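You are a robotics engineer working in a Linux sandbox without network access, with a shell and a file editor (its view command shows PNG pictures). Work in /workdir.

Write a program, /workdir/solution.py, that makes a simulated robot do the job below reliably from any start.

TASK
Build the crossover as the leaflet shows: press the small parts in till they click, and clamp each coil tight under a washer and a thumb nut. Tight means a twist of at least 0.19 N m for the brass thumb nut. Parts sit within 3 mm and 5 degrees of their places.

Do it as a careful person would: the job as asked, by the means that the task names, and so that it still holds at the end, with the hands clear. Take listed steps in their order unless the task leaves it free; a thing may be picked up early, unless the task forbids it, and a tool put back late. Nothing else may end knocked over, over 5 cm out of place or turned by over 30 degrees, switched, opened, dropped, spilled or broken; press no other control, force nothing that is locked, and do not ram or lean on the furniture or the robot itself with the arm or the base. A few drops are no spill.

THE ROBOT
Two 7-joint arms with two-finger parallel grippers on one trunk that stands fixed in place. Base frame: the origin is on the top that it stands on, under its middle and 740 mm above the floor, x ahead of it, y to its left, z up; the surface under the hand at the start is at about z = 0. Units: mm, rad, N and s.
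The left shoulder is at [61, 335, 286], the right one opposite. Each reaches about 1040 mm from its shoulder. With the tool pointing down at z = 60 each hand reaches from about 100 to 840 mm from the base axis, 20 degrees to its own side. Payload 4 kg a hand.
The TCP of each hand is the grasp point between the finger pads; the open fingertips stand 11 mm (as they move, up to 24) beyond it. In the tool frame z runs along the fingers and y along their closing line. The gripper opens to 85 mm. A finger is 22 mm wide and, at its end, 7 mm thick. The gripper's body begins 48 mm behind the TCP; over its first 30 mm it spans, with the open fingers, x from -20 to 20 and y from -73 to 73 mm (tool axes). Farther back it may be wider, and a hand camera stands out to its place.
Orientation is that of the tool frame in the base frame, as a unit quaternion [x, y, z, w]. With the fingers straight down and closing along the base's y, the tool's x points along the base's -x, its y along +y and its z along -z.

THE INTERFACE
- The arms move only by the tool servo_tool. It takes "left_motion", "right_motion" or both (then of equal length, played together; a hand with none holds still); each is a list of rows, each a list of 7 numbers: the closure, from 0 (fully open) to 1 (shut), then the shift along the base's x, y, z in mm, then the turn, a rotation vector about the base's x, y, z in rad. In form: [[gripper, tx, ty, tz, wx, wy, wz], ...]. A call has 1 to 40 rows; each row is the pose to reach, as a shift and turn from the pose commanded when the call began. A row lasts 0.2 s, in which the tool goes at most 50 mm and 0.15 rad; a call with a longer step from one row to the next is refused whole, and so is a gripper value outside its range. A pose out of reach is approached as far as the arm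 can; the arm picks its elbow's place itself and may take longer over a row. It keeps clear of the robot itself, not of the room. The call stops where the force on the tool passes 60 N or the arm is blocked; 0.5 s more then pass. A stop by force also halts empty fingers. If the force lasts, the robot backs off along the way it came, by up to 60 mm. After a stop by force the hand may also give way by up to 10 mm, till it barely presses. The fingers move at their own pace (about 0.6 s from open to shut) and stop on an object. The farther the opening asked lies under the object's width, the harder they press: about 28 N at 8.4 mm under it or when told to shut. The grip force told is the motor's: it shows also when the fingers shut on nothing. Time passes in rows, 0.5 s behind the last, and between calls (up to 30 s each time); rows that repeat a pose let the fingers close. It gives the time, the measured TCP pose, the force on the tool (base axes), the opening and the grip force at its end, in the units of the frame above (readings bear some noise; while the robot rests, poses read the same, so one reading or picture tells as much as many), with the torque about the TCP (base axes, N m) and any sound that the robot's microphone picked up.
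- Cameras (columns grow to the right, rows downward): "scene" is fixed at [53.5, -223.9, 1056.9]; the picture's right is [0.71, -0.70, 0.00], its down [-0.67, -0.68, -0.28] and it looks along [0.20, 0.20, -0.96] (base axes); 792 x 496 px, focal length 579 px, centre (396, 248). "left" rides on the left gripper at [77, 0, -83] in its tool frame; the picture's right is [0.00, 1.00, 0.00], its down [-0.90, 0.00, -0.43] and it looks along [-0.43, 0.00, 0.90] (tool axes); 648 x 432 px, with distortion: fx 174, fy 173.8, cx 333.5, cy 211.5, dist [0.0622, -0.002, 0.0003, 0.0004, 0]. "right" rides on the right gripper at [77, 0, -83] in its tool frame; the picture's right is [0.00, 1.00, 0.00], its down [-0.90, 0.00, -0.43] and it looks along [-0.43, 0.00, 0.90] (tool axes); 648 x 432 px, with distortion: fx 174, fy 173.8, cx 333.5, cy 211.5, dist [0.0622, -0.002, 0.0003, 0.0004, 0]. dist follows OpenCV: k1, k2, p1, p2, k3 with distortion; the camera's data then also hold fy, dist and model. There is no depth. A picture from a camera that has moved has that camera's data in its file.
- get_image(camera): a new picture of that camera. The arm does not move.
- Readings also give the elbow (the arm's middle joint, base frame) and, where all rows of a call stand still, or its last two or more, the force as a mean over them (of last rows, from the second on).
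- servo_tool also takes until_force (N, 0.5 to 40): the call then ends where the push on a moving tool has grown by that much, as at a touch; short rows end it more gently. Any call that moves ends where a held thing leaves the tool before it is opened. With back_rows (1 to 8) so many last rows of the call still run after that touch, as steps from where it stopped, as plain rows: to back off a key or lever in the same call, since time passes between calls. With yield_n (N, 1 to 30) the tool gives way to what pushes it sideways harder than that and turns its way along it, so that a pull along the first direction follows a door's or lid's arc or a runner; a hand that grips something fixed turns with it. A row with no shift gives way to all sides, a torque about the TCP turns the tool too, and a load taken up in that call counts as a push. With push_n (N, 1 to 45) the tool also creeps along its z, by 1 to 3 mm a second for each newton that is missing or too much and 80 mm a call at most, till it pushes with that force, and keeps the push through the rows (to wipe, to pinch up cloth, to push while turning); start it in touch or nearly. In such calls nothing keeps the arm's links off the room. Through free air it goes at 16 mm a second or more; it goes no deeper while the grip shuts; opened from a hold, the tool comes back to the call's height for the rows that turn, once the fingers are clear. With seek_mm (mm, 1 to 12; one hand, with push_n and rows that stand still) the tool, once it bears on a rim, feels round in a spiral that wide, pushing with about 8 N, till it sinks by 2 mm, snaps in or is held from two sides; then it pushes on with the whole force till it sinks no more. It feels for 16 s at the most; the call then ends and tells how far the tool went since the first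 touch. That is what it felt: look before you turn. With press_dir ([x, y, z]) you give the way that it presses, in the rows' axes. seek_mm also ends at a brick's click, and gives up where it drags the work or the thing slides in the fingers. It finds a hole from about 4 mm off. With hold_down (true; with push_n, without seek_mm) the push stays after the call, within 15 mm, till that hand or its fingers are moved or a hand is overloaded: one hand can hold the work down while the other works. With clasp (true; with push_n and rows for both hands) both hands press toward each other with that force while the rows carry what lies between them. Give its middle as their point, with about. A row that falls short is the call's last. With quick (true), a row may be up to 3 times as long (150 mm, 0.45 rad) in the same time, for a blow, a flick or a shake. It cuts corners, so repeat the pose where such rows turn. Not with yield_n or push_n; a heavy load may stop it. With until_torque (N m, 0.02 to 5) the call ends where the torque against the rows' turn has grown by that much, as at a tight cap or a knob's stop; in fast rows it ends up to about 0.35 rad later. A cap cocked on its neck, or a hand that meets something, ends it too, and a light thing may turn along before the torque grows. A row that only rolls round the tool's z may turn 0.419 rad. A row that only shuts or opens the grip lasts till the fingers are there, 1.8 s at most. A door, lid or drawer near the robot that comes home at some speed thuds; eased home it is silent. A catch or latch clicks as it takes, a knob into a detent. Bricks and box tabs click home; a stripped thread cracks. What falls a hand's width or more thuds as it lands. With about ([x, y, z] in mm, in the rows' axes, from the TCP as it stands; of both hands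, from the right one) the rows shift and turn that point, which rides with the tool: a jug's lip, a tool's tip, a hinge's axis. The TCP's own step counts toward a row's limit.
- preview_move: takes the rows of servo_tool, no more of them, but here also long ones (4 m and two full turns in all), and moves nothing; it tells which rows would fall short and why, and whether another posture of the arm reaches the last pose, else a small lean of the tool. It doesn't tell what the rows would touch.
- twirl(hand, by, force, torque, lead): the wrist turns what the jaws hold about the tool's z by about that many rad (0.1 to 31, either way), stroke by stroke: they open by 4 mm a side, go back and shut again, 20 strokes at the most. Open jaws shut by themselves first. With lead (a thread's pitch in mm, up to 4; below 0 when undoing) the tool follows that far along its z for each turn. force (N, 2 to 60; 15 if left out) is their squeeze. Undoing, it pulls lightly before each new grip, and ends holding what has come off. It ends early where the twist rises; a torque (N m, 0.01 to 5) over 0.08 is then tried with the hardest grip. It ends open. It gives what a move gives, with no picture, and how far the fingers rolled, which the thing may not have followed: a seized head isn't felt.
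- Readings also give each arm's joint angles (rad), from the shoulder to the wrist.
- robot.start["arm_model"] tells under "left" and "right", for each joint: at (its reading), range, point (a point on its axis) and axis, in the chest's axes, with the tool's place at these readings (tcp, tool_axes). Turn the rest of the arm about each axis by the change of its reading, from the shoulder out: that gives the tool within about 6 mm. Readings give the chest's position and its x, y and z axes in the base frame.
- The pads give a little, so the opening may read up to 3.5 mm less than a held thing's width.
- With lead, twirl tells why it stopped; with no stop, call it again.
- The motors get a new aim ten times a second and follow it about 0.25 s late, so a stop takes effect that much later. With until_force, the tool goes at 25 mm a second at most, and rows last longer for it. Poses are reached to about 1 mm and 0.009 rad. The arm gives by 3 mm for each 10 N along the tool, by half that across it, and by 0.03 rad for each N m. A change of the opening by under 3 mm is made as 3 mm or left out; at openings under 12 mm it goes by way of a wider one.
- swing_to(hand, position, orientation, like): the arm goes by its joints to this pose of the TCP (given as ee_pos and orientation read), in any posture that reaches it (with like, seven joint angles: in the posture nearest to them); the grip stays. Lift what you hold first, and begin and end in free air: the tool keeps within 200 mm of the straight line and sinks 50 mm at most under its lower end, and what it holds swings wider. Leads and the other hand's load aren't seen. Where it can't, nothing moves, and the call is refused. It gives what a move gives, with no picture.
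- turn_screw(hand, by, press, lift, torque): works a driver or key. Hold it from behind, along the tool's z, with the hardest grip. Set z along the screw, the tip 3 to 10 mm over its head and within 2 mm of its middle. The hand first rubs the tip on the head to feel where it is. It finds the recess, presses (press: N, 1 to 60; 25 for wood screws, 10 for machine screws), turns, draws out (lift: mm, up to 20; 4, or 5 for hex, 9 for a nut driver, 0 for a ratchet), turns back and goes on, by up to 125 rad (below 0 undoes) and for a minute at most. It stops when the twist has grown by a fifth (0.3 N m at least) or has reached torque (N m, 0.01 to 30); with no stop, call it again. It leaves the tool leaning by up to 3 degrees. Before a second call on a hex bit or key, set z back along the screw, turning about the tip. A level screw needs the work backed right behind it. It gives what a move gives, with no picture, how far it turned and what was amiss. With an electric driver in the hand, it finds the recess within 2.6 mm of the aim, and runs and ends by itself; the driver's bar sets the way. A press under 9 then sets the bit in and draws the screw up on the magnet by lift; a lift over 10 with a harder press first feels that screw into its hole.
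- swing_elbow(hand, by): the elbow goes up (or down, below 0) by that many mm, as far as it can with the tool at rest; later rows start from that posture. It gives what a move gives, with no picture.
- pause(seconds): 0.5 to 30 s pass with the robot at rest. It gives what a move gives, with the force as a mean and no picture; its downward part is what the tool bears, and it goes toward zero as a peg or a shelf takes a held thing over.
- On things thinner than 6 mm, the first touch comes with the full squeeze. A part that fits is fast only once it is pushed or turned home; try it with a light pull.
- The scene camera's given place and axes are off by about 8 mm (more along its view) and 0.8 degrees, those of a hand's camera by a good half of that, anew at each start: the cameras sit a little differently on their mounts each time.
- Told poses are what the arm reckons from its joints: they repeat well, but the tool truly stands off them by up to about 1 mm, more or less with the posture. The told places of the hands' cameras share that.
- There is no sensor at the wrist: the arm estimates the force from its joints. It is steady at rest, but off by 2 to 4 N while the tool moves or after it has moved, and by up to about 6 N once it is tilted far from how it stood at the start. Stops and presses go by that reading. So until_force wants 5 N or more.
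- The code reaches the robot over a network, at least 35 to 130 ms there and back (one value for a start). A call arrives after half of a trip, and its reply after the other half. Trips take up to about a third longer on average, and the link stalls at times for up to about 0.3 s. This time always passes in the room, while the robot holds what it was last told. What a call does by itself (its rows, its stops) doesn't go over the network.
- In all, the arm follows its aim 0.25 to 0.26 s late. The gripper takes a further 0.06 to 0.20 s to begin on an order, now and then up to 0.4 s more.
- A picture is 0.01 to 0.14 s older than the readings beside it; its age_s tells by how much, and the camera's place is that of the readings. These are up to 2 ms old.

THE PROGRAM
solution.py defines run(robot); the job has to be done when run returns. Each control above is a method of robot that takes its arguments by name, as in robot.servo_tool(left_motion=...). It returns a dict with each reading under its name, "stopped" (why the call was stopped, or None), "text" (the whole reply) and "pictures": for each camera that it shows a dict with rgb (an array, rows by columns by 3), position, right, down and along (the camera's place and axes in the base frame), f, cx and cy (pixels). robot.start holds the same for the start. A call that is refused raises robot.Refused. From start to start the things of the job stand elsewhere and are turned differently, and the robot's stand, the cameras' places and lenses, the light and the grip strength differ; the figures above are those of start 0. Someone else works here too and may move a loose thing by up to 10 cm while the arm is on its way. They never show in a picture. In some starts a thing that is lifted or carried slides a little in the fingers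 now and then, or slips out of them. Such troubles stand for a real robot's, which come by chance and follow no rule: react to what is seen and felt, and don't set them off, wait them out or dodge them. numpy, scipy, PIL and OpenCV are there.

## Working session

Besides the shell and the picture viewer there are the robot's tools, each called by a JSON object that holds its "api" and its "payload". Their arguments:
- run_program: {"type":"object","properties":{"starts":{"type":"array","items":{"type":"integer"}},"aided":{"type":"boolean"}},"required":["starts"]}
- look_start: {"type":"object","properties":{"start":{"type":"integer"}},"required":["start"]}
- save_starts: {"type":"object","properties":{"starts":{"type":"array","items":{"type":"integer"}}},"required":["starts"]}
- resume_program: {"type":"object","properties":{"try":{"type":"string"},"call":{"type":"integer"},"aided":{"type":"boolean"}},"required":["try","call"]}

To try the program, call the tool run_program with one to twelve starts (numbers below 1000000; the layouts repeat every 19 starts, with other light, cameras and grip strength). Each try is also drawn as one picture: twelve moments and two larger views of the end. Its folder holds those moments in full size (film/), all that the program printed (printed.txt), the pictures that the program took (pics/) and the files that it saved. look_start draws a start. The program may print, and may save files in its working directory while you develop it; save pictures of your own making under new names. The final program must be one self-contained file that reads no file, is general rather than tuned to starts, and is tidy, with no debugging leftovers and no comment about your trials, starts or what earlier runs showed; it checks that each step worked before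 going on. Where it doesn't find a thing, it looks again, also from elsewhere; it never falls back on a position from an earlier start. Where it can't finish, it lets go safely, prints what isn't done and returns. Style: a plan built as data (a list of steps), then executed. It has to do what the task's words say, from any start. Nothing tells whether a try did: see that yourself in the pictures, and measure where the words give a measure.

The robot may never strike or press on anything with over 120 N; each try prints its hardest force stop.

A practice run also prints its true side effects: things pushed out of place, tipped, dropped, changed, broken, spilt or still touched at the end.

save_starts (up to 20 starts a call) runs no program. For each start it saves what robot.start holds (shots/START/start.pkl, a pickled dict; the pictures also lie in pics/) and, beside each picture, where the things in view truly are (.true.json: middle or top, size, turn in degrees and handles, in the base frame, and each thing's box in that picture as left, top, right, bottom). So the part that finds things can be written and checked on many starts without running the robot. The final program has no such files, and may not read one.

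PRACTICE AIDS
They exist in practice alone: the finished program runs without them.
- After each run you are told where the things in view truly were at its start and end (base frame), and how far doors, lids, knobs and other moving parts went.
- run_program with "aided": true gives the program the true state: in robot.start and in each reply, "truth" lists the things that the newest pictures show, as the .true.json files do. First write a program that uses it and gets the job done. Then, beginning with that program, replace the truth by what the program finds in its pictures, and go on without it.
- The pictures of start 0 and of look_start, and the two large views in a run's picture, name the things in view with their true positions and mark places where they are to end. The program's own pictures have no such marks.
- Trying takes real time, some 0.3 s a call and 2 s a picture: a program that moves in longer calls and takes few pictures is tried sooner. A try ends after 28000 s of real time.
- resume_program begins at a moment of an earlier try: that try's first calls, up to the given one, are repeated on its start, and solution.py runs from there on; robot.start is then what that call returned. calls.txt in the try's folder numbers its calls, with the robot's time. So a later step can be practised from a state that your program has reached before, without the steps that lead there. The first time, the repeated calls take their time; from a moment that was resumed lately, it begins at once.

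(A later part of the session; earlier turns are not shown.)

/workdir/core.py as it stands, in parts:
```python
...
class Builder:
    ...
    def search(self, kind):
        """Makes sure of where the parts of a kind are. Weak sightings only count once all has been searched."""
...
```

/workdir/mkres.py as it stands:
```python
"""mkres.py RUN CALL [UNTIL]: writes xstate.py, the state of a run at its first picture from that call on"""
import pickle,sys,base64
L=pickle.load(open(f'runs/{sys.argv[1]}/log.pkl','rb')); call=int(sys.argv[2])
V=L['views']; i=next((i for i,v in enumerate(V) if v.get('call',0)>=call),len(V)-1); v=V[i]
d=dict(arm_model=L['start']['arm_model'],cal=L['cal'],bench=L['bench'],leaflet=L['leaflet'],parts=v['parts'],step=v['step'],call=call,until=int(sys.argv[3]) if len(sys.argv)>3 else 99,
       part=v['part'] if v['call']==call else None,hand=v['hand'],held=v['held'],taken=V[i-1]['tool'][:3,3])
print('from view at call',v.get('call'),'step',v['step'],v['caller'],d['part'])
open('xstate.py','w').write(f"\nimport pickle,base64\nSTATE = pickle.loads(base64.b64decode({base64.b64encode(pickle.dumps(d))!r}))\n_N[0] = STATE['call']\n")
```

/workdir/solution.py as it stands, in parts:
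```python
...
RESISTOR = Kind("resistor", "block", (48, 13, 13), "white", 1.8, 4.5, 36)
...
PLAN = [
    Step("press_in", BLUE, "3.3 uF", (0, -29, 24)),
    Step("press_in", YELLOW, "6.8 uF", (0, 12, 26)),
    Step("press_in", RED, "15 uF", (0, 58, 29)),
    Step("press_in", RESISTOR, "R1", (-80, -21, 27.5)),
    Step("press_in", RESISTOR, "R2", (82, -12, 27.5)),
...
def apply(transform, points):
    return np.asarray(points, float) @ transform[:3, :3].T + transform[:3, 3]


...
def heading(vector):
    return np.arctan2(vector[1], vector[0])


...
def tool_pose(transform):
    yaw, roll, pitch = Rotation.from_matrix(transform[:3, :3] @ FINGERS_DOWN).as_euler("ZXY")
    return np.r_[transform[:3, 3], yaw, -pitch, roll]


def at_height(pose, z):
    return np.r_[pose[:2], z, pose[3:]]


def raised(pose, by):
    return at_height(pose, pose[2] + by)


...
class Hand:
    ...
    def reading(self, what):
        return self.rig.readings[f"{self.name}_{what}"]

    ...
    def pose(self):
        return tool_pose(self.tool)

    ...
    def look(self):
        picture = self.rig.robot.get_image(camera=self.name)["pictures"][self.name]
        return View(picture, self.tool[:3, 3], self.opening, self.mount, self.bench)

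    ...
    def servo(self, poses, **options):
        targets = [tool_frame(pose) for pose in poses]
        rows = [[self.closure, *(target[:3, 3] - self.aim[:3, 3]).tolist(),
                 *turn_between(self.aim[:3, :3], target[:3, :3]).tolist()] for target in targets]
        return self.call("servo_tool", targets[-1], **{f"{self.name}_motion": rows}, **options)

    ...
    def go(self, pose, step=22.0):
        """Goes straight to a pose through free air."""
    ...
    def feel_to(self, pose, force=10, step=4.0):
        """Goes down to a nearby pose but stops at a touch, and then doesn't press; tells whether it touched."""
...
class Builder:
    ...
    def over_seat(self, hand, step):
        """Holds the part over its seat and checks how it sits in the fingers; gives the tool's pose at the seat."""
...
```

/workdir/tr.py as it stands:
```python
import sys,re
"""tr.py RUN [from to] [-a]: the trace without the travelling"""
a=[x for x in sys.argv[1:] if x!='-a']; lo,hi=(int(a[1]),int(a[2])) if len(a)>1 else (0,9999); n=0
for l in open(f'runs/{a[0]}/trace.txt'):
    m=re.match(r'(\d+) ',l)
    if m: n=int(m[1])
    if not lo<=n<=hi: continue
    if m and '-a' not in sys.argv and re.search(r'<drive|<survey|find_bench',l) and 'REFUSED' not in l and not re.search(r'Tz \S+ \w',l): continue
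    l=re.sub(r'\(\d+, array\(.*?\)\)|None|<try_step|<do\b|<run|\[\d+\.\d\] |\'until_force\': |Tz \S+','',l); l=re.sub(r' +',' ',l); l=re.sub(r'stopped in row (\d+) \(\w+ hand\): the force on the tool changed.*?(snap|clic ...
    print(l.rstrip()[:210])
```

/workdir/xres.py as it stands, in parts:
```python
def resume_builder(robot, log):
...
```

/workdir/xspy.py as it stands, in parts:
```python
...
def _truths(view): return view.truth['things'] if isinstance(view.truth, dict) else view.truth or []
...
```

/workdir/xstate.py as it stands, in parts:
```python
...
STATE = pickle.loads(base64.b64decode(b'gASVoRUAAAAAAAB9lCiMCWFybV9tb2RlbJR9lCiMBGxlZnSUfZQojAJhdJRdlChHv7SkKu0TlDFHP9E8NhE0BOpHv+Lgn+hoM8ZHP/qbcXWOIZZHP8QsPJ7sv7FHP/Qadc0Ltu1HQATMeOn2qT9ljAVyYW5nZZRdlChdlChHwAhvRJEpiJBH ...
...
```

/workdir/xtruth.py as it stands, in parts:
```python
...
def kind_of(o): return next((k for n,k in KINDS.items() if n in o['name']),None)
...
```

```bash
cd /workdir && ls runs | sed 's/_.*//' | uniq -c | tail -15; grep -c "find its way" runs/0[23]*/printed.txt | grep -v ":0"; python3 tr.py 034_start84 2>&1 | grep -n "feel_in\|Trouble\|--" | sed -n 1,90p | cut -c1-220
```

```text
      1 020
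      1 021
      6 022
     12 023
     12 024
     12 025
      1 026
      1 027
      1 028
      1 029
     10 030
     12 031
      6 032
      6 033
     12 034
runs/024_start19/printed.txt:2
runs/024_start21/printed.txt:11
runs/024_start28/printed.txt:1
runs/024_start30/printed.txt:1
runs/025_start38/printed.txt:1
runs/030_start44/printed.txt:5
runs/031_start56/printed.txt:1
runs/031_start63/printed.txt:2
runs/034_start84/printed.txt:3
runs/034_start86/printed.txt:1
runs/034_start87/printed.txt:1
2:-- 0 blue capacitor t=142 view 23 call 59
10:76 178.8 r go<over_seat<feel_in -> [310.2 19.8 58.1 -1.58 0. 0. ] j7 0.6 w 16.0 F [0.4, 0.0, -1.0]
12:77 180.6 r feel_to<feel_in<press_in {10} -> [310.2 20.6 49.8 -1.58 -0. 0. ] j7 0.6 w 16.0 F [-1.8, -0.6, 6.2]
13:78 181.3 r feel_to<feel_in<press_in<make_move -> [310.2 20.6 49.8 -1.58 -0. 0. ] j7 0.6 w 16.0 F [-0.4, -0.9, -1.0]
14:79 182.3 r feel_to<feel_in<press_in {10} -> [310.2 20.7 49.6 -1.58 -0. 0. ] j7 0.6 w 16.0 F [-1.9, -2.4, 7.1]
15:80 183.0 r feel_to<feel_in<press_in<make_move -> [310.2 20.7 49.6 -1.58 -0. 0. ] j7 0.6 w 16.0 F [-0.6, -0.6, -1.0]
21:-- 1 yellow capacitor t=191 view 25 call 85
30:104 225.6 l go<over_seat<feel_in -> [352.2 19.2 63.4 -1.58 -0.01 -0. ] j7 -2.3 w 19.9 F [-0.5, -1.9, 0.6]
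32:105 227.3 l feel_to<feel_in<press_in {10} -> [352.1 19.3 51. -1.58 -0. 0. ] j7 -2.4 w 19.9 F [-1.3, 0.0, 3.9]
38:-- 2 red capacitor t=235 view 27 call 110
57:147 309.6 l go<over_seat<feel_in -> [397.6 19.9 68.1 1.57 0. 0. ] j7 0.8 w 25.6 F [-1.1, 0.1, 0.5]
59:148 311.6 l feel_to<feel_in<press_in {10} -> [397.8 19.3 55. 1.57 0. 0. ] j7 0.8 w 25.6 F [-2.7, 0.2, 6.9]
60:149 312.3 l feel_to<feel_in<press_in<make_move -> [397.8 19.3 54.9 1.57 0. 0. ] j7 0.8 w 25.6 F [-1.0, -0.7, 0.6]
61:150 313.3 l feel_to<feel_in<press_in {10} -> [397.8 19.3 54.8 1.57 0. 0. ] j7 0.8 w 25.6 F [-2.5, 0.6, 6.7]
62:151 314.0 l feel_to<feel_in<press_in<make_move -> [397.8 19.3 54.8 1.57 0. 0. ] j7 0.8 w 25.6 F [-1.2, -0.4, 0.4]
68:-- 3 resistor t=322 view 30 call 156
87:186 391.9 l go<over_seat<feel_in -> [335.9 99.3 49.6 3.14 0.65 0. ] j7 -0.3 w 48.1 F [0.6, -1.0, 1.4]
89:187 393.6 l feel_to<feel_in<press_in {10} -> [336. 99.5 43.9 3.14 0.66 0. ] j7 -0.3 w 48.1 F [0.4, -0.7, 3.4] TOUCH
90:188 395.6 l feel_to<feel_in<press_in {20} -> [335.6 99.6 39.4 3.14 0.65 0. ] j7 -0.3 w 48.1 F [-0.4, -0.1, 2.9] TOUCH
96:-- 4 resistor t=404 view 33 call 193
115:230 488.3 r go<over_seat<feel_in -> [310.1 -61.9 49.3 -0.02 0.65 -0. ] j7 0.1 w 48.1 F [0.2, 1.5, -1.3]
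117:231 490.0 r feel_to<feel_in<press_in {10} -> [310.3 -62.1 44.5 -0.02 0.66 -0. ] j7 0.0 w 48.1 F [1.9, 1.8, -0.7] TOUCH
118:232 491.6 r feel_to<feel_in<press_in {20} -> [310.8 -62.2 45. -0.01 0.65 0. ] j7 0.0 w 48.1 F [1.7, 1.5, 0.5] TOUCH
119:233 492.5 r go<feel_in<press_in<make_move -> [308.7 -63.9 46.8 -0.01 0.64 0. ] j7 0.0 w 48.1 F [2.0, 2.2, -1.4]
120:234 493.2 r go<feel_in<press_in<make_move -> [309.7 -63.6 47.7 -0.01 0.66 0. ] j7 0.0 w 48.1 F [0.9, 1.6, -1.5]
121:235 494.9 r feel_to<feel_in<press_in {10} -> [310.1 -63.3 43.6 -0.01 0.66 -0. ] j7 0.0 w 48.1 F [0.1, 1.2, 2.6] TOUCH
122:236 496.5 r feel_to<feel_in<press_in {20} -> [310.1 -63.4 43.4 -0.01 0.66 0. ] j7 0.0 w 48.1 F [0.1, 1.1, 2.1] TOUCH
123:237 497.2 r go<feel_in<press_in<make_move -> [309. -61.2 44.8 -0.02 0.65 -0. ] j7 0.0 w 48.1 F [0.8, 1.0, -1.0]
124:238 498.0 r go<feel_in<press_in<make_move -> [311.1 -60.5 46.2 -0.02 0.65 0. ] j7 0.1 w 48.1 F [1.0, 0.9, -0.8]
125:239 499.3 r feel_to<feel_in<press_in {10} -> [311. -60.4 44.8 -0.02 0.65 -0. ] j7 0.1 w 48.1 F [0.8, 1.0, -1.1] TOUCH
126:240 500.9 r feel_to<feel_in<press_in {20} -> [311.2 -60.6 44.5 -0.02 0.66 0. ] j7 0.0 w 48.1 F [0.7, 0.8, -1.5] TOUCH
127:241 501.7 r go<feel_in<press_in<make_move -> [311.2 -61.9 47. -0.01 0.65 -0. ] j7 0.1 w 48.1 F [1.1, 1.9, -1.7]
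128:242 503.2 r feel_to<feel_in<press_in {10} -> [310.9 -61.9 44.5 -0.01 0.65 0. ] j7 0.0 w 48.1 F [-0.7, 1.0, 0.6] TOUCH
129:243 504.7 r feel_to<feel_in<press_in {20} -> [310.8 -61.9 44.7 -0.01 0.65 0. ] j7 0.0 w 48.1 F [-0.6, 2.3, 2.3] TOUCH
130:244 505.5 r go<feel_in<press_in<make_move -> [307.6 -62. 46.4 -0.02 0.64 -0.01] j7 0.1 w 48.1 F [0.0, 1.9, -1.2]
131:245 506.9 r feel_to<feel_in<press_in {10} -> [307.6 -61.6 44.5 -0.02 0.65 -0. ] j7 0.0 w 48.1 F [0.1, 2.4, -1.2] TOUCH
132:246 508.4 r feel_to<feel_in<press_in {20} -> [307.6 -61.6 44.5 -0.02 0.65 -0. ] j7 0.0 w 48.1 F [-0.4, 1.3, 0.0] TOUCH
149:279 572.6 r go<over_seat<feel_in -> [309.3 -62.2 49.2 -0.01 0.65 0. ] j7 0.0 w 48.1 F [0.6, 1.5, -0.8]
151:280 574.2 r feel_to<feel_in<press_in {10} -> [309. -62. 44.4 -0.01 0.66 0. ] j7 0.0 w 48.1 F [0.3, 2.2, 0.1] TOUCH
152:281 575.8 r feel_to<feel_in<press_in {20} -> [309.5 -62. 44.5 -0.02 0.65 -0. ] j7 0.0 w 48.1 F [-0.3, 1.8, -0.9] TOUCH
153:282 576.5 r go<feel_in<press_in<make_move -> [308.9 -64.3 46.7 -0.01 0.65 0. ] j7 0.0 w 48.1 F [0.8, 3.2, -0.5]
154:283 578.0 r feel_to<feel_in<press_in {10} -> [309. -63.9 44.5 -0.01 0.66 0. ] j7 0.0 w 48.1 F [0.3, 2.2, -0.1] TOUCH
155:284 579.5 r feel_to<feel_in<press_in {20} -> [308.8 -63.7 44.6 -0.01 0.65 0. ] j7 0.0 w 48.1 F [-0.6, 1.5, 0.1] TOUCH
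156:285 580.4 r go<feel_in<press_in<make_move -> [309.1 -60.9 46.4 -0.01 0.65 0. ] j7 0.0 w 48.1 F [0.3, 1.8, -1.2]
157:286 581.9 r feel_to<feel_in<press_in {10} -> [308.5 -61.4 44.6 -0.01 0.66 0. ] j7 0.0 w 48.1 F [0.5, 1.7, -1.0] TOUCH
158:287 583.5 r feel_to<feel_in<press_in {20} -> [308.5 -61.3 44.6 -0.02 0.66 -0. ] j7 0.0 w 48.1 F [0.4, 2.2, -0.3] TOUCH
159:288 584.2 r go<feel_in<press_in<make_move -> [311.7 -62. 46.7 -0.01 0.64 -0. ] j7 0.1 w 48.1 F [0.8, 1.5, -1.0]
160:289 585.6 r feel_to<feel_in<press_in {10} -> [311.5 -61.4 44.8 -0.01 0.65 0. ] j7 0.0 w 48.1 F [1.3, 1.3, -0.1] TOUCH
161:290 587.2 r feel_to<feel_in<press_in {20} -> [311.3 -61.5 44.7 -0.01 0.65 -0. ] j7 0.0 w 48.1 F [1.5, 0.4, 0.1] TOUCH
162:291 587.9 r go<feel_in<press_in<make_move -> [307.1 -62.5 46.6 -0.01 0.65 0. ] j7 0.0 w 48.1 F [0.3, 1.2, -0.7]
163:292 589.3 r feel_to<feel_in<press_in {10} -> [307.2 -62.7 44.5 -0.01 0.66 -0. ] j7 0.0 w 48.1 F [0.2, 1.6, -0.1] TOUCH
164:293 590.9 r feel_to<feel_in<press_in {20} -> [307.2 -62.4 44.5 -0.02 0.65 -0. ] j7 0.0 w 48.1 F [0.2, 1.1, 1.0] TOUCH
181:326 654.2 r go<over_seat<feel_in -> [310. -62.1 48.7 -0.01 0.65 -0. ] j7 0.1 w 48.1 F [0.5, 1.7, -0.9]
183:327 655.8 r feel_to<feel_in<press_in {10} -> [310.8 -61.9 44.2 -0.01 0.66 -0. ] j7 0.0 w 48.1 F [0.0, 1.1, 0.4] TOUCH
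184:328 657.5 r feel_to<feel_in<press_in {20} -> [310.9 -62.2 44.5 -0.01 0.65 0.01] j7 0.0 w 48.1 F [-0.2, 0.9, 1.6] TOUCH
185:329 658.3 r go<feel_in<press_in<make_move -> [309.3 -63.8 45.5 -0.02 0.65 -0.01] j7 0.1 w 48.1 F [1.2, 0.6, 0.4]
186:330 659.0 r go<feel_in<press_in<make_move -> [309.5 -63.1 47.6 -0.01 0.65 0. ] j7 0.0 w 48.1 F [-0.1, 1.7, -1.0]
187:331 660.7 r feel_to<feel_in<press_in {10} -> [310.6 -63. 43.1 -0.01 0.65 0. ] j7 0.0 w 48.1 F [1.4, 2.1, 1.1] TOUCH
188:332 662.4 r feel_to<feel_in<press_in {20} -> [310.5 -63.1 42.9 -0.01 0.66 0. ] j7 0.0 w 48.1 F [-0.3, 1.3, 2.2] TOUCH
189:333 663.1 r go<feel_in<press_in<make_move -> [309.5 -60.8 44.6 -0.02 0.64 -0. ] j7 0.1 w 48.1 F [0.7, 1.7, -1.6]
190:334 664.4 r feel_to<feel_in<press_in {10} -> [309.6 -60.7 44.4 -0.02 0.64 0. ] j7 0.0 w 48.1 F [-0.3, 0.1, -0.2] TOUCH
191:335 666.0 r feel_to<feel_in<press_in {20} -> [309.3 -60.8 44.3 -0.02 0.65 0. ] j7 0.0 w 48.1 F [-0.3, 0.6, -1.5] TOUCH
192:336 666.7 r go<feel_in<press_in<make_move -> [312.4 -62.4 46.7 -0.02 0.64 -0.01] j7 0.1 w 48.1 F [-0.6, 1.1, -1.7]
193:337 668.1 r feel_to<feel_in<press_in {10} -> [311.6 -61.5 44.7 -0.01 0.65 0. ] j7 0.0 w 48.1 F [-1.7, 0.6, 2.4] TOUCH
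194:338 669.8 r feel_to<feel_in<press_in {20} -> [311.7 -61.7 44.2 -0.01 0.65 0. ] j7 0.0 w 48.1 F [-1.1, 1.0, 0.7] TOUCH
195:339 670.5 r go<feel_in<press_in<make_move -> [308.8 -63.8 46.6 -0.02 0.65 -0. ] j7 0.0 w 48.1 F [0.8, 1.3, -1.4]
196:340 671.2 r go<feel_in<press_in<make_move -> [308. -61.5 46.5 -0.02 0.65 -0. ] j7 0.1 w 48.1 F [0.4, 1.7, -1.9]
197:341 672.6 r feel_to<feel_in<press_in {10} -> [307.9 -61.4 44.2 -0.01 0.65 -0. ] j7 0.0 w 48.1 F [-0.4, 0.8, 0.1] TOUCH
198:342 674.2 r feel_to<feel_in<press_in {20} -> [307.8 -61.4 44.2 -0.02 0.65 0. ] j7 0.0 w 48.1 F [0.0, 1.3, -2.1] TOUCH
215:378 749.8 l go<over_seat<feel_in -> [311.3 -62.5 49.9 -0. 0.65 -0. ] j7 0.6 w 48.1 F [-2.4, -1.6, -0.8]
217:379 751.6 l feel_to<feel_in<press_in {10} -> [311.8 -62.6 44.5 0. 0.65 -0. ] j7 0.6 w 48.1 F [-2.2, -1.7, 2.2] TOUCH
218:380 753.7 l feel_to<feel_in<press_in {20} -> [311.4 -62.5 39.9 -0. 0.65 -0. ] j7 0.5 w 48.1 F [-1.1, -1.7, 0.7] TOUCH
224:-- 5 fuse t=762 view 57 call 385
233:399 779.5 l go<over_seat<feel_in -> [281.4 -66.9 58.4 1.57 -0. -0. ] j7 0.5 w 12.0 F [-0.4, -0.5, -0.1]
235:400 781.3 l feel_to<feel_in<press_in {10} -> [281.7 -66.9 47.7 1.57 -0. -0. ] j7 0.5 w 12.0 F [-2.1, 0.4, 5.2]
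236:401 782.0 l feel_to<feel_in<press_in<make_move -> [281.7 -66.9 47.7 1.57 -0. -0. ] j7 0.5 w 12.0 F [-1.5, -0.4, 0.9]
242:-- 6 terminal plug t=790 view 59 call 406
263:441 843.1 l go<over_seat<feel_in -> [293.7 99.3 55. 3.14 0.65 0. ] j7 0.2 w 27.2 F [-0.1, -0.2, 1.7]
265:442 844.7 l feel_to<feel_in<press_in {10} -> [293.5 99.4 49.6 3.14 0.66 0.01] j7 0.2 w 27.2 F [-0.2, 0.2, 3.2] TOUCH
266:443 846.4 l feel_to<feel_in<press_in {20} -> [293.3 99.7 42.1 3.14 0.66 -0.01] j7 0.2 w 27.2 F [-1.2, 2.4, 20.2] snap
267:444 847.2 l feel_to<feel_in<press_in<make_move -> [293.2 99.6 42.2 3.14 0.65 -0.01] j7 0.2 w 27.2 F [-0.2, 0.7, 3.4]
269:-- 7 terminal plug t=848 view 62 call 445
288:478 906.1 l go<over_seat<feel_in -> [290.8 19.2 54.8 3.14 0.65 -0. ] j7 -0.4 w 26.8 F [0.4, 0.1, 2.4]
290:479 907.8 l feel_to<feel_in<press_in {10} -> [290. 19.7 48.2 3.14 0.65 -0. ] j7 -0.4 w 26.8 F [-0.5, 1.0, 4.5] TOUCH
291:480 909.6 l feel_to<feel_in<press_in {20} -> [290.4 19.5 41.7 -3.14 0.66 0. ] j7 -0.4 w 26.8 F [-1.0, 3.4, 18.2] snap
292:481 910.3 l feel_to<feel_in<press_in<make_move -> [290.4 19.4 41.8 3.14 0.66 -0. ] j7 -0.4 w 26.8 F [-1.3, 2.0, 2.9]
294:-- 8 large coil t=911 view 65 call 482
303:496 934.4 l go<over_seat<feel_in -> [378.2 99. 85.9 2.75 -0. -0. ] j7 -0.3 w 53.6 F [-0.5, -1.4, -1.9]
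305:497 938.7 l feel_to<feel_in<slide_on {10} -> [378.5 99. 41.3 2.75 -0. -0. ] j7 -0.3 w 53.6 F [-0.7, -0.2, 2.0]
307:-- 9 small coil t=940 view 67 call 498
```

```bash
cd /workdir && cat xlog.py | head -120; cat xspy.py | head -80
```

```text
# ---- logging of every view, for offline work
import pickle, sys, time as _time
np.set_printoptions(suppress=True, linewidth=200, precision=2)
LOG = dict(views=[], notes=[])
_look = Hand.look
def _logged_look(self):
    reply = self.rig.robot.get_image(camera=self.name)
    v = View(reply["pictures"][self.name], self.tool[:3, 3], self.opening, self.mount, self.bench)
    v.truth = reply.get("truth"); v.index = len(LOG['views']) + 1
    d = {k: x for k, x in vars(v).items() if k != 'rgb'}
    b = BUILDER[0]
    d.update(hand=self.name, caller=sys._getframe(1).f_code.co_name, part=self.part and self.part.kind.name, held=self.held, time=self.rig.readings['time'],
             board=self.board, step=STEP[0], parts=b.world and [(p.kind.name, p.place.copy(), p.fitting) for p in b.world.parts],
             other=self.other.angles, angles=self.angles)
    LOG['views'].append(d)
    return v
Hand.look = _logged_look
BUILDER, STEP = [None], [None]
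_init = Builder.__init__
def _init2(self, robot):
    _init(self, robot); BUILDER[0] = self
Builder.__init__ = _init2
_do = Builder.do
def _do2(self, step):
    STEP[0] = PLAN.index(step); print(f"-- {STEP[0]} {step.kind.name} t={self.rig.readings['time']:.0f} view {len(LOG['views'])} call {_N[0]}", file=_TR, flush=True); _do(self, step)
Builder.do = _do2
_pick = Builder.pick
def _pick2(self, move):
    print(f"   pick {move.hand.name} at {move.part.middle.round(0)} yaw/tilt {move.grasp.pose[3:5]} w {move.grasp.width} gap {move.grasp.gap:.1f} rank {move.grasp.rank:.1f} rest {None if move.rest is None else move.rest[:2, 3].round(0)}", file=_TR, flush=True)
    return _pick(self, move)
Builder.pick = _pick2
_run = run
def run(robot):
    t0 = _time.time()
    try:
        _run(robot)
    finally:
        b = BUILDER[0]
        LOG['cal'] = {h.name: (h.mount, h.board) for h in b.rig.hands}; LOG['bench'] = {h.name: h.bench for h in b.rig.hands}
        LOG['leaflet'] = b.world and b.world.leaflet
        LOG['start'] = {k: v for k, v in robot.start.items() if k != 'pictures'}
        pickle.dump(LOG, open('log.pkl', 'wb'))
        print('real', round(_time.time() - t0), 's; sim', b.rig.readings['time'])
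_TR = open('trace.txt', 'w'); _N = [0]
_call = Rig.call
def _call2(self, control, **a):
    _N[0] += 1; _t = _time.time()
    try: r = _call(self, control, **a)
    except Trouble as e:
        print(_N[0], control, 'REFUSED', e, file=_TR, flush=True); raise
    h = next(x for x in self.hands if a.get('hand') == x.name or f'{x.name}_motion' in a)
    f = sys._getframe(1); chain = []
    while f and len(chain) < 6: chain.append(f.f_code.co_name); f = f.f_back
    rows = a.get(f'{h.name}_motion')
    print(_N[0], f"{r['time']:.1f}", f'[{_time.time() - _t:.1f}]', h.name[0], '<'.join(c for c in chain if c[0] not in '_<' and c not in ('call', 'servo')), rows and (len(rows), np.array(rows[-1])), {k: v for k, v in a.items() if k in ('until_force', 'push_n', 'seek_mm', 'until_torque')} or '',
          '->', h.pose, 'j7', round(h.angles[6], 1), 'w', h.opening, 'F', h.reading('contact_force'), 'Tz', h.reading('wrist_torque')[2], r['stopped'] or '', r.get('heard') or '',
          {k: v for k, v in r.items() if k not in KNOWN and 'mean' not in k and 'allow' not in k} or '', file=_TR, flush=True)
    return r
KNOWN = {f'{h}_{k}' for h in ('left', 'right') for k in ('ee_pos', 'orientation', 'contact_force', 'wrist_torque', 'grip_width', 'grasp_force', 'joint angles', 'elbow')} | {'time', 'stopped', 'text', 'pictures', 'truth', 'chest position', 'chest axes', 'heard'}
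Rig.call = _call2
_look2 = Hand.look
def _logged_look2(self):
    _N[0] += 1; v = _look2(self); LOG['views'][-1].update(call=_N[0], caller=sys._getframe(1).f_code.co_name); return v
Hand.look = _logged_look2

def _tinit2(self, *a):
    Exception.__init__(self, *a); print('TROUBLE', *a, file=_TR, flush=True)
Trouble.__init__ = _tinit2

# ---- spies: what perception concluded, beside the truth where it is given
import resource as _res
def _truths(view): return view.truth['things'] if isinstance(view.truth, dict) else view.truth or []
def _off(view, kind, place):
    c = apply(place, [0, 0, -4 if kind.pitch else 0])
    o = min([o for o in _truths(view) if kind_of(o) == kind], key=lambda o: np.linalg.norm(o['centre'] - c), default=None)
    return o and f"true{np.round(view.tool[:3, :3].T @ (o['centre'] - c), 1)} tilt {o['tilt']}"
def _note(*a): print('   ', *a, file=_TR, flush=True)
_mc, _up, _fi, _fc = measure_carried, update_parts, Builder.feel_in, Builder.over_seat
def _delta(a, b): return np.round(b[:3, 3] - a[:3, 3], 1)
def measure_carried(view, kind, held):
    r = _mc(view, kind, held); _note('CARRIED', kind.name, _delta(held, r), _off(view, kind, view.tool @ r)); return r
def _over(self, hand, step):
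    g = _fc(self, hand, step); _note('GOAL', step.kind.name, g.round(2).tolist()); return g
Builder.over_seat = _over
def update_parts(world, views, skip=None):
    before = {id(p): (p, p.place.copy()) for p in world.parts}; t = _time.process_time(); _up(world, views, skip)
    ch = [f"{'?' * int(p.doubted)}{p.kind.name}{' new' + str(p.middle.round(0)) if id(p) not in before else ''}" for p in world.parts
          if p.doubted or id(p) not in before or np.linalg.norm(p.middle - before[id(p)][1][:3, 3]) > 3]
    _note('UPDATE', len(views), f'{_time.process_time() - t:.1f}s', f'{_res.getrusage(0).ru_maxrss >> 10}MB', ch if before else '', dict((k.name, n) for k, n in world.missing().items()) or '')

_ff, _ld = fit_fallen, leads
LOG['fits'] = []
def fit_fallen(world, views, kind, point, count=6):
    t = _time.process_time(); r = _ff(world, views, kind, point, count); B = inverse(world.board)
    LOG['fits'].append(dict(views=[v.index - 1 for v in views], kind=kind.name, point=point, count=count, score=r.score, place=r.part.place, awkward=r.part.awkward, step=STEP[0],
                            parts=[(p.kind.name, p.place.copy(), p.fitting) for p in world.parts]))
    if count == 6: _note('INSPECT', kind.name, len(views), f'{r.score:.2f}', 'awk' * int(r.part.awkward), apply(B, r.part.middle).round(), r.part.place[2, :3].round(1), _off(views[0], kind, r.part.place), f'{_time.process_time() - t:.0f}s')
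    return r
def leads(world, views, kind):
    t = _time.process_time(); r = _ld(world, views, kind); _note('LEADS', kind.name, [apply(inverse(world.board), p).round().tolist() for p in r], f'{_time.process_time() - t:.0f}s'); return r
```

```bash
cd /workdir && cat > t66.py <<'EOF'
"""block insertions: offsets from the goal (hand's level frame) and heights"""
import re,sys,glob,numpy as np
from collections import Counter
np.set_printoptions(suppress=True,precision=1,linewidth=200)
C=Counter()
for f in sorted(sum((glob.glob(f'runs/{p}_*/trace.txt') for p in sys.argv[2:]),[])):
    L=open(f).read().split('\n'); step=None; cur=None; out=[]
    for l in L:
        if l.startswith('-- '): step=l.split()[1]
        m=re.match(r'\s+CARRIED (resistor|terminal plug) (\[.*?\])',l)
        if m: car=m[2]
        m=re.match(r'\s+GOAL (resistor|terminal plug) (\[.*\])',l)
        if m: cur=dict(kind=m[1],goal=np.array(eval(m[2])),step=step,t=[],car=car); out.append(cur); continue
        if cur and 'feel_to<feel_in' in l and 'until_force' in l:
            p=np.array(re.search(r'-> \[(.*?)\]',l)[1].split(),float); cur['hand']=l.split()[3]
            g=cur['goal']; c,s=np.cos(g[3]),np.sin(g[3]); d=p[:3]-g[:3]
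            cur['t'].append((c*d[0]+s*d[1],-s*d[0]+c*d[1],d[2],'snap' in l))
        if cur and 'TROUBLE' in l: cur['trouble']=l; cur=None
        if cur and 'let_go' in l: cur=None
    for o in out:
        n=len(o['t']); C[o['kind'],(n+1)//2,'trouble' in o]+=1
        if o['kind'].startswith(sys.argv[1]) and n>2:
            print(f[5:16],o['step'],o['hand'],f"yaw {o['goal'][3]:.2f}",o['car'],' '.join(f"({x:.1f},{y:.1f}){z:.1f}{'S'*s}" for x,y,z,s in o['t'][1::2]+(o['t'][-1:] if n%2 else [])),'FAIL'*('trouble' in o))
for k in sorted(C): print(k,C[k])
EOF
python3 t66.py r 025 030 031 032 033 034
```

```text
025_start32 4 l yaw 3.14 [0. 0. 0.] (-0.5,-0.1)6.2 (2.5,0.1)7.4 (-2.2,0.1)7.2 (-0.4,1.5)6.7 (-0.0,-0.3)1.0 
025_start35 4 l yaw -3.14 [0. 0. 0.] (-0.3,0.1)6.0 (-0.1,0.3)5.7 (-3.6,-0.1)7.2 (-0.6,1.6)6.9 (-0.1,-0.1)-1.2S 
025_start39 3 r yaw 3.14 [0. 0. 0.] (-0.0,-0.3)7.0 (1.3,0.3)6.9 (-2.4,-0.5)7.8 (-0.1,0.3)-0.2S 
025_start40 4 l yaw 3.14 [0. 0. 0.] (-0.5,-0.3)7.2 (2.8,-0.0)3.0 
025_start40 4 l yaw 3.14 [0. 0. 0.] (-0.9,-0.0)6.5 (0.2,-0.0)0.3S 
025_start42 4 r yaw -3.14 [0. 0. 0.] (-1.0,0.2)7.3 (0.9,-0.4)0.9S 
030_start43 3 r yaw 0.00 [0. 0. 0.] (0.0,0.5)6.2 (-3.6,-1.5)-2.4 
030_start47 3 r yaw -0.00 [0. 0. 0.] (-0.4,0.1)6.3 (-0.2,0.3)0.9S 
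030_start47 4 l yaw 0.00 [0. 0. 0.] (-2.1,-0.3)5.3 (0.1,-2.0)4.8 (-2.2,1.1)-2.3 
030_start48 3 r yaw -0.00 [0. 0. 0.] (0.4,0.6)9.1 (-1.0,0.1)-0.4S 
030_start48 4 l yaw 3.14 [0. 0. 0.] (0.3,0.7)6.9 (-0.1,-0.1)0.8S 
030_start53 3 r yaw 3.14 [0. 0. 0.] (-0.3,0.5)5.1 (-0.1,-0.3)6.7 (0.0,0.2)0.5S 
031_start54 4 l yaw 3.14 [0. 0. 0.] (0.0,0.6)6.4 (-0.4,-0.0)0.3S 
031_start56 3 r yaw 0.00 [0. 0. 0.] (-0.4,-0.0)7.1 (-0.4,-0.1)0.1S 
031_start56 4 r yaw -3.14 [0. 0. 0.] (-0.4,-0.2)7.6 (0.2,-0.9)7.5 (0.0,1.0)7.7 (0.4,0.6)7.4 (-2.0,0.2)6.2 FAIL
031_start57 3 r yaw 3.14 [0. 0. 0.] (0.1,-0.1)5.9 (-0.0,-1.5)7.0 (-0.1,0.3)1.0 
031_start58 4 l yaw -3.14 [0. 0. 0.] (-0.4,0.3)6.1 (-0.3,-0.4)0.6 
031_start59 3 r yaw -0.00 [0. 0. 0.] (-0.1,0.2)5.7 (-0.2,-0.7)-0.9S 
031_start61 3 r yaw -0.00 [0. 0. 0.] (-1.3,0.3)6.3 (-0.8,-0.3)-0.0S 
031_start62 4 l yaw 0.00 [0. 0. 0.] (0.6,-0.1)6.7 (-0.0,-1.7)7.2 (0.5,0.5)0.2S 
031_start63 3 r yaw 3.14 [0. 0. 0.] (-0.1,-0.3)6.7 (-0.8,-1.7)7.2 (0.2,0.3)5.6 (0.9,0.3)6.1 (-2.8,-0.5)6.8 FAIL
031_start63 3 r yaw -0.00 [0. 0. 0.] (0.1,-0.1)5.9 (-0.4,-0.7)5.9 (0.1,1.0)6.7 (0.7,0.3)6.0 (-1.3,0.4)7.0 FAIL
031_start63 3 r yaw -0.00 [0. 0. 0.] (-0.2,0.1)6.4 (0.1,-0.1)-0.9S 
031_start63 4 l yaw -3.14 [0. 0. 0.] (0.2,0.1)6.5 (-0.2,-0.2)0.5 
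033_start71 3 r yaw 0.00 [0. 0. 0.] (0.1,0.5)6.4 (-0.1,-0.6)1.2 
034_start80 3 r yaw -0.00 [0. 0. 0.] (0.2,0.2)6.2 (0.3,-0.2)-0.2S 
034_start81 4 l yaw 0.00 [0. 0. 0.] (-0.2,-0.2)6.2 (-0.1,-1.3)7.5 (-0.1,0.8)1.8 
034_start82 3 r yaw -3.14 [0. 0. 0.] (-0.4,-0.5)5.4 (-0.2,-1.7)7.2 (-0.3,0.3)0.0S 
034_start82 4 l yaw -3.14 [0. 0. 0.] (0.3,0.4)6.6 (0.6,-0.2)1.2S 
034_start84 4 r yaw -0.01 [0. 0. 0.] (1.0,-0.0)7.7 (0.3,-1.2)6.1 (1.4,1.6)7.2 (1.0,0.3)7.4 (-2.2,0.5)7.2 FAIL
034_start84 4 r yaw -0.01 [0. 0. 0.] (0.4,0.2)7.4 (-0.3,-1.6)7.5 (-0.6,0.8)7.5 (2.2,0.7)7.6 (-1.9,-0.3)7.4 FAIL
034_start84 4 r yaw -0.01 [0. 0. 0.] (0.8,-0.0)7.5 (0.4,-0.9)5.9 (-0.8,1.4)7.2 (1.6,0.5)7.2 (-2.3,0.7)7.2 FAIL
034_start85 4 l yaw 3.14 [0. 0. 0.] (-0.1,0.3)5.8 (-0.1,0.0)1.1 
034_start86 4 l yaw -3.14 [0. 0. 0.] (-0.0,0.4)7.1 (-0.0,-0.5)5.9 (-0.0,0.6)7.9 (0.9,-0.2)6.4 (-1.6,0.0)7.2 FAIL
034_start86 4 l yaw -3.14 [0. 0. 0.] (0.1,0.4)7.6 (0.1,-0.7)0.8S 
034_start87 3 r yaw -0.00 [0. 0. 0.] (-0.1,0.2)6.2 (0.3,-1.5)7.7 (-0.1,2.6)7.3 (0.5,0.5)6.3 (-2.7,0.8)7.2 FAIL
034_start87 3 r yaw -0.00 [0. 0. 0.] (-0.1,0.3)6.4 (-0.1,-0.1)-0.4S 
034_start88 3 r yaw -2.36 [0. 0. 0.] (0.1,-0.5)6.8 (-0.1,-1.6)7.6 (-0.1,-0.1)0.1S 
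034_start89 4 l yaw -3.14 [0. 0. 0.] (0.4,0.0)6.0 (0.1,-0.5)0.9 
034_start91 3 r yaw 3.14 [0. 0. 0.] (0.1,-0.2)5.0 (-0.3,-0.5)4.9 (0.3,0.6)0.8S 
('resistor', 1, False) 74
('resistor', 2, False) 21
('resistor', 3, False) 8
('resistor', 4, False) 1
('resistor', 5, False) 2
('resistor', 5, True) 8
('terminal plug', 1, False) 91
('terminal plug', 2, False) 2
('terminal plug', 3, False) 1
('terminal plug', 5, False) 2
```

```bash
cd /workdir && cat xtruth.py; python3 tr.py 034_start84 226 232 -a | cut -c1-260; sed -n 1,60p src/60_plan.py; grep -n "def measure_carried" -A32 src/57_parts.py; grep -n "def centred" -A14 src/*.py
```

```text
KINDS={'blue cap':BLUE,'yellow cap':YELLOW,'red cap':RED,'fuse':FUSE,'resistor':RESISTOR,'plug':PLUG,'large copper':LARGE_COIL,'small copper':SMALL_COIL,'clamp washer':WASHER,'thumb nut':NUT}
def kind_of(o): return next((k for n,k in KINDS.items() if n in o['name']),None)
def truth_part(o):
    k=kind_of(o); c=np.array(o['centre']); y=np.radians(o['yaw'])
    if k.shape=='block':
        P=level_frame(*c,y)@frame((0,0,0),spin((1,0,0),np.radians(o['tilt'])))@frame((0,0,4))
        if abs(o['tilt']-90)<3: P[2,3]=round((c[2]-k.size[1]/2)/12)*12+k.size[1]/2
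    else:
        P=level_frame(*c,y); h=k.size[2]/2; z=round((c[2]-h)/12)*12+h
        if abs(z-c[2])<.8: P[2,3]=z
        elif k.shape=='tube' and c[2]-h<11: P=P@frame((0,0,0),spin((0,1,0),-np.radians(o['tilt'])))
    return Part(k,P)
226 480.2 r swing<drive<carry<over_seat -> [211.5 -70.7 229.6 -1.99 -0. 0. ] j7 0.1 w 48.1 F [-0.5, 0.7, -1.2]
227 486.3 r swing<drive<carry<over_seat -> [310. -62.1 97.4 -0.02 0.65 -0. ] j7 0.4 w 48.1 F [0.9, 1.9, -1.3]
228 487.5 r go<drive<carry<over_seat -> [309.3 -62.4 52.6 -0.02 0.65 -0. ] j7 0.1 w 48.1 F [-0.4, 1.3, -0.3]
 CARRIED resistor [0. 0. 0.]
230 488.3 r go<over_seat<feel_in -> [310.1 -61.9 49.3 -0.02 0.65 -0. ] j7 0.1 w 48.1 F [0.2, 1.5, -1.3]
 GOAL resistor [309.83, -62.16, 37.34, -0.01, 0.65, 0.0]
231 490.0 r feel_to<feel_in<press_in {10} -> [310.3 -62.1 44.5 -0.02 0.66 -0. ] j7 0.0 w 48.1 F [1.9, 1.8, -0.7] TOUCH
232 491.6 r feel_to<feel_in<press_in {20} -> [310.8 -62.2 45. -0.01 0.65 0. ] j7 0.0 w 48.1 F [1.7, 1.5, 0.5] TOUCH
# ---------------------------------------------------------------- planning

# A route rises straight to a pose, swings through some postures to above its goal and comes straight down.
Route = namedtuple("Route", "rise postures above goal arrival")
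Grasp = namedtuple("Grasp", "pose held width opening gap rank")
Move = namedtuple("Move", "hand part grasp route rest")   # rest: where it is laid down first, if at all
SWING_LEVEL = 72
DETOURS = [(380, 170), (300, 230), (480, 200), (300, 340), (420, 340)]   # radius and height
LEVERS = np.array([600, 600, 300, 500, 300, 330, 90])
GRASP_TILTS = (0, -0.3, 0.3, -0.6, 0.6, -0.8, 0.75, -0.92, -1.04)
GRASP_SHIFTS = (0, 4, -4, 7.5, -7.5, 12, -12)
RESTING_TILTS = (-1.1, 0.8)
DROP = 14  # the most that a part is let fall where there is no other way to turn it over
OPEN_SPOT = np.array([220.0, 0.0, 0.0])  # where both hands reach with any lean


class Space:
    """The room that one hand has among some obstacles, with a given opening and load."""

    def __init__(self, hand, obstacles, opening, kind=None, held=None):
        self.hand, self.obstacles = hand, obstacles
        self.balls = hand_balls(opening)
        if kind is not None:
            self.balls = np.vstack([self.balls, moved_balls(part_balls(kind), held)])

    def gap(self, pose):
        return self.obstacles.clearance(moved_balls(self.balls, tool_frame(pose)))

    def arm_gap(self, angles):
        return self.obstacles.clearance(self.hand.chain.link_balls(self.hand.chain.forward(angles)[1]))

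    def posture_gap(self, angles):
        tool, places, _ = self.hand.chain.forward(angles)
        return self.obstacles.clearance(np.vstack([moved_balls(self.balls, tool), self.hand.chain.link_balls(places)]))

    def follow(self, angles, start, end, margin):
        """The angles after a straight move; None if the arm can't make it or the hand comes too near something."""
        for pose in between([start, end]):
            angles = self.hand.chain.reach(angles, tool_frame(pose))
            if angles is None or self.gap(pose) < margin:
                return None
        return angles

    def can_swing(self, start, end):
        """Whether the straight line between two postures keeps clear and doesn't dip; it may leave a tight spot."""
        margin = min(16, self.posture_gap(start) - 1.5, self.posture_gap(end) - 1.5)
        line = np.linspace(start, end, 3 + int(np.abs(end - start) @ LEVERS / 30))
        heights = [self.hand.chain.forward(angles)[0][2, 3] for angles in (start, end, *line[2::5])]
        return (min(heights) > min(heights[:2]) - 25
                and all(self.posture_gap(angles) > max(margin, 2) for angles in (end, *line[4::8], *line[4:]))
                and all(self.posture_gap(angles) > margin for angles in line[:4]))

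    def aloft(self, pose):
        """Poses near this one from which a swing may begin: if it can be, with hand and load above all parts."""
        up = max(0, SWING_LEVEL - lowest_point(self.balls, pose))
        return [raised(pose, up), backed(pose, up / np.cos(pose[4])), raised(pose, up + 50), backed(pose, 50), pose]

    def ways(self, start, end):
        """Postures to go through between two others, the shortest ways first."""
        yield [end]
264:def measure_carried(view, kind, held):
265-    """A carried part's frame in the fingers, which is new only where the picture clearly shows that it has slid.
266-    The picture gives the line of sight to the part, which has most likely come to that line by sinking."""
267-    place = view.tool @ held
268-    across = unit(np.cross(view.tool[:3, 1], place[:3, 3] - view.eye))
269-    way = across * (1, 1, 10)
270-    sinking = np.r_[place[:3, :3].T @ unit(way) * -np.sign(way[2]), 0, 0, 0]
271-    firm = fit_part([view], kind, place, [0.8 * sinking])[0]
272-    score, slid = fit_part([view], kind, place @ nudge(4 * sinking), [2.4 * sinking])
273-    return inverse(view.tool) @ slid if score > firm + 0.15 else held
src/60_plan.py:147:def centred(held, planned):
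src/60_plan.py-148-    """A part's frame in the hand once the jaws have squared it and drawn it to their middle."""
src/60_plan.py-149-    turn = turn_between(planned[:3, :3], held[:3, :3])[1]
src/60_plan.py-150-    return frame((held[0, 3], planned[1, 3], held[2, 3]), spin((0, 1, 0), turn) @ planned[:3, :3])
src/60_plan.py-151-
src/60_plan.py-152-
src/60_plan.py-153-def tool_poses_at(place, kind, held, tilts):
src/60_plan.py-154-    """The tool's poses that bring a held part to a place, with the hand level and tilted within limits."""
src/60_plan.py-155-    poses = []
src/60_plan.py-156-    for symmetry in symmetries(kind):
src/60_plan.py-157-        tool = place @ symmetry @ inverse(held)
src/60_plan.py-158-        if tool[2, 2] < -0.3 and abs(tool[2, 1]) < 0.06:
src/60_plan.py-159-            poses.append(tool_pose(tool))
src/60_plan.py-160-    return [pose for pose in poses if tilts[0] <= pose[4] <= tilts[1]]
src/60_plan.py-161-
```

```bash
cd /workdir && cp solution.py sol_034.py && python3 mkres.py 034_start84 229 5 && cat > xexp2.py <<'EOF'

def _run(robot):
    b = resume_builder(robot, STATE)
    hand = next(h for h in b.rig.hands if h.part); step = PLAN[STATE['step']]
    seat = b.over_seat(hand, step)
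    def tell(tag):
        v = hand.look(); ts = _truths(v)
        o = min([o for o in ts if kind_of(o) == RESISTOR], key=lambda o: np.linalg.norm(o['centre'] - hand.pose[:3]))
        print(tag, 'off', (hand.pose - seat).round(3).tolist(), {k: o[k] for k in o if k in ('centre', 'yaw', 'tilt')}, 'exp', apply(hand.tool @ hand.held, (0, 0, -4)).round(1))
        return ts
    ts = tell('hover')
    print([{k: o[k] for k in o if k != 'box'} for o in ts if 'board' in o['name']][:1], 'board', hand.board[:3, 3], np.degrees(heading(hand.board[:3, 0])))
    def up():
        hand.go(at_height(seat, hand.pose[2] + 3), 3); hand.go(raised(seat, 11), 3)
    for dyaw in (0, 0.02, -0.02):
        up()
        goal = seat + (0, 0, 0, dyaw, 0, 0); hand.go(raised(goal, 11)); b.rig.clicked = False
        for k in range(5):
            hand.feel_to(raised(goal, -8), 10 if k == 0 else 20, step=2.5)
            print('  push', dyaw, (hand.pose - seat).round(3).tolist(), hand.reading('contact_force'), hand.reading('wrist_torque'), b.rig.clicked)
            goal[:2] = hand.pose[:2]
            if hand.pose[2] < seat[2] + 4: break
        tell('after')
    up(); tell('up')
    for k in range(2):
        up(); b.rig.clicked = False
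        hand.go(raised(seat, 9))
        r = hand.servo([tool_pose(hand.aim)] * 2, push_n=20, seek_mm=3, press_dir=[0, 0, -1]); hand.aim = hand.tool
        print('seek', r['text'][-600:]); tell('after seek')
    up(); tell('up')
EOF
./build.sh xtruth.py xlog.py xspy.py xres.py xstate.py xexp2.py
```

```text
from view at call 229 step 4 over_seat resistor
```

{"api": "resume_program", "payload": {"try": "034_start84", "call": 229, "aided": true}}

```text
start 84: the program ran to its end; ended at 555 s after 57 calls; force stops 0; side effects: xo board is still touched; xo resistor2 is still touched; picture: runs/035_start84/film.png
truly, at the start (base frame, mm): large copper coil middle [94.0, 65.0, 13.0], turned -164.0 degrees; nylon clamp washer middle [223.0, 174.0, 4.0], turned -174.0 degrees; small copper coil middle [249.0, 340.0, 10.0], turned -86.0 degrees; nylon clamp washer middle [195.0, 39.0, 4.0], turned 41.0 degrees; brass thumb nut middle [319.0, 405.0, 8.0], turned 159.0 degrees; brass thumb nut middle [166.0, 196.0, 8.0], turned -149.0 degrees; red capacitor middle [408.0, -388.0, 13.0], turned -2.0 degrees; yellow capacitor middle [209.0, -354.0, 10.0], turned 88.0 degrees; blue capacitor middle [496.0, -309.0, 8.0], turned -114.0 degrees; cartridge fuse middle [233.0, 17.0, 6.0], turned 51.0 degrees; ceramic resistor middle [179.0, -148.0, 7.0], turned -99.0 degrees; ceramic resistor middle [477.0, -169.0, 7.0], turned 149.0 degrees; terminal plug middle [117.0, -4.0, 8.0], turned -143.0 degrees; terminal plug middle [255.0, -363.0, 8.0], turned -105.0 degrees; leaflet middle [568.0, 95.0, 133.0], turned -99.0 degrees; crossover board middle [340.0, 20.0, 27.0], turned -90.0 degrees
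truly, at the end (base frame, mm): large copper coil middle [94.0, 65.0, 13.0], turned -164.0 degrees; nylon clamp washer middle [223.0, 174.0, 4.0], turned -174.0 degrees; small copper coil middle [249.0, 340.0, 10.0], turned -86.0 degrees; nylon clamp washer middle [195.0, 39.0, 4.0], turned 41.0 degrees; brass thumb nut middle [319.0, 405.0, 8.0], turned 159.0 degrees; brass thumb nut middle [166.0, 196.0, 8.0], turned -149.0 degrees; red capacitor middle [397.0, 20.0, 36.0], turned 90.0 degrees; yellow capacitor middle [351.0, 21.0, 33.0], turned 90.0 degrees; blue capacitor middle [310.0, 22.0, 30.0], turned 90.0 degrees; cartridge fuse middle [233.0, 17.0, 6.0], turned 51.0 degrees; ceramic resistor middle [319.0, 101.0, 26.0], turned -90.0 degrees; ceramic resistor middle [326.0, -61.0, 37.0], turned 90.0 degrees; terminal plug middle [117.0, -4.0, 8.0], turned -143.0 degrees; terminal plug middle [255.0, -363.0, 8.0], turned -105.0 degrees; crossover board middle [339.0, 21.0, 33.0], turned -90.0 degrees; leaflet middle [568.0, 95.0, 133.0], turned -99.0 degrees
'centre': [328.0, -60.0, 31.0], 'yaw': 90.0, 'tilt': 0} exp [327.  -62.5  28.8]
  push -0.02 [0.166, -0.139, 7.362, -0.013, 0.011, 0.005] [1.5, 2.2, 0.5] [-0.11, 0.38, 0.1] False
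  push -0.02 [0.566, -0.339, 7.062, -0.01, 0.007, -0.0] [0.6, 1.0, 3.3] [-0.21, -0.38, 0.3] False
  push -0.02 [0.766, -0.139, 7.062, -0.026, 0.003, 0.003] [3.0, 0.7, 1.0] [-0.06, -0.28, 0.21] False
  push -0.02 [0.766, -0.239, 6.962, -0.019, -0.004, 0.0] [0.4, -0.1, 4.1] [-0.03, -0.14, 0.47] False
  push -0.02 [0.666, -0.139, 6.862, -0.017, 0.001, -0.002] [0.8, 1.5, 4.9] [-0.24, -0.14, 0.32] False
after off [0.666, -0.139, 6.862, -0.017, 0.001, -0.002] {'centre': [328.0, -61.0, 32.0], 'yaw': 89.0, 'tilt': 2} exp [327.  -62.8  29.2]
up off [0.366, 0.061, 11.262, 0.004, -0.01, -0.001] {'centre': [327.0, -60.0, 36.0], 'yaw': 90.0, 'tilt': 1} exp [326.5 -62.3  33.5]
seek rce: [0.5, 2.3, 0.9]
right_mean force: [1.2, 1.14, 8.55]
right_wrist_torque: [0.0, 0.18, 0.09]
right_grip_width: 48.1
right_grasp_force: 41.7
right_joint angles: [1.342, 0.841, -0.136, 2.447, 1.813, 0.897, -0.173]
right_elbow: [135.9, -25.9, 567.0]
right joints allow a turn about the tool's z of: [2.967, -3.491]
the right tool went since the first touch: [-2.3, -2.2, -7.4]
chest position: [0.0, -0.1, 286.0]
chest axes: [[1.0, 0.0, 0.0], [0.0, 1.0, 0.0], [0.0, 0.0, 1.0]]
stopped in row 2 (right hand): it sank and bears again, or is held from two sides; the commanded pose is now the measured one
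after seek off [-1.734, -2.339, -1.738, 0.01, 0.116, 0.008] {'centre': [327.0, -62.0, 25.0], 'yaw': 90.0, 'tilt': 8} exp [326.2 -64.5  22.6]
seek [-1.3, 0.6, -0.6]
right_mean force: [0.22, -1.47, 6.4]
right_wrist_torque: [-0.1, -0.01, 0.12]
right_grip_width: 48.1
right_grasp_force: 41.1
right_joint angles: [1.239, 0.764, -0.154, 2.436, 1.827, 0.789, -0.059]
right_elbow: [159.8, -56.9, 590.1]
right joints allow a turn about the tool's z of: [2.967, -3.665]
the right tool went since the first touch: [0.7, -0.8, -10.5]
chest position: [0.0, -0.1, 286.0]
chest axes: [[1.0, 0.0, 0.0], [0.0, 1.0, 0.0], [0.0, 0.0, 1.0]]
stopped in row 2 (right hand): it sank and bears again, or is held from two sides; the commanded pose is now the measured one
after seek off [0.366, -1.539, -0.838, 0.007, 0.02, 0.013] {'centre': [328.0, -62.0, 25.0], 'yaw': 90.0, 'tilt': 2} exp [327.  -63.6  21.9]
up off [-0.334, -0.539, 11.462, -0.0, 0.005, -0.002] {'centre': [326.0, -61.0, 37.0], 'yaw': 90.0, 'tilt': 1} exp [326.1 -62.9  33.9]
real 108 s; sim 554.5
```

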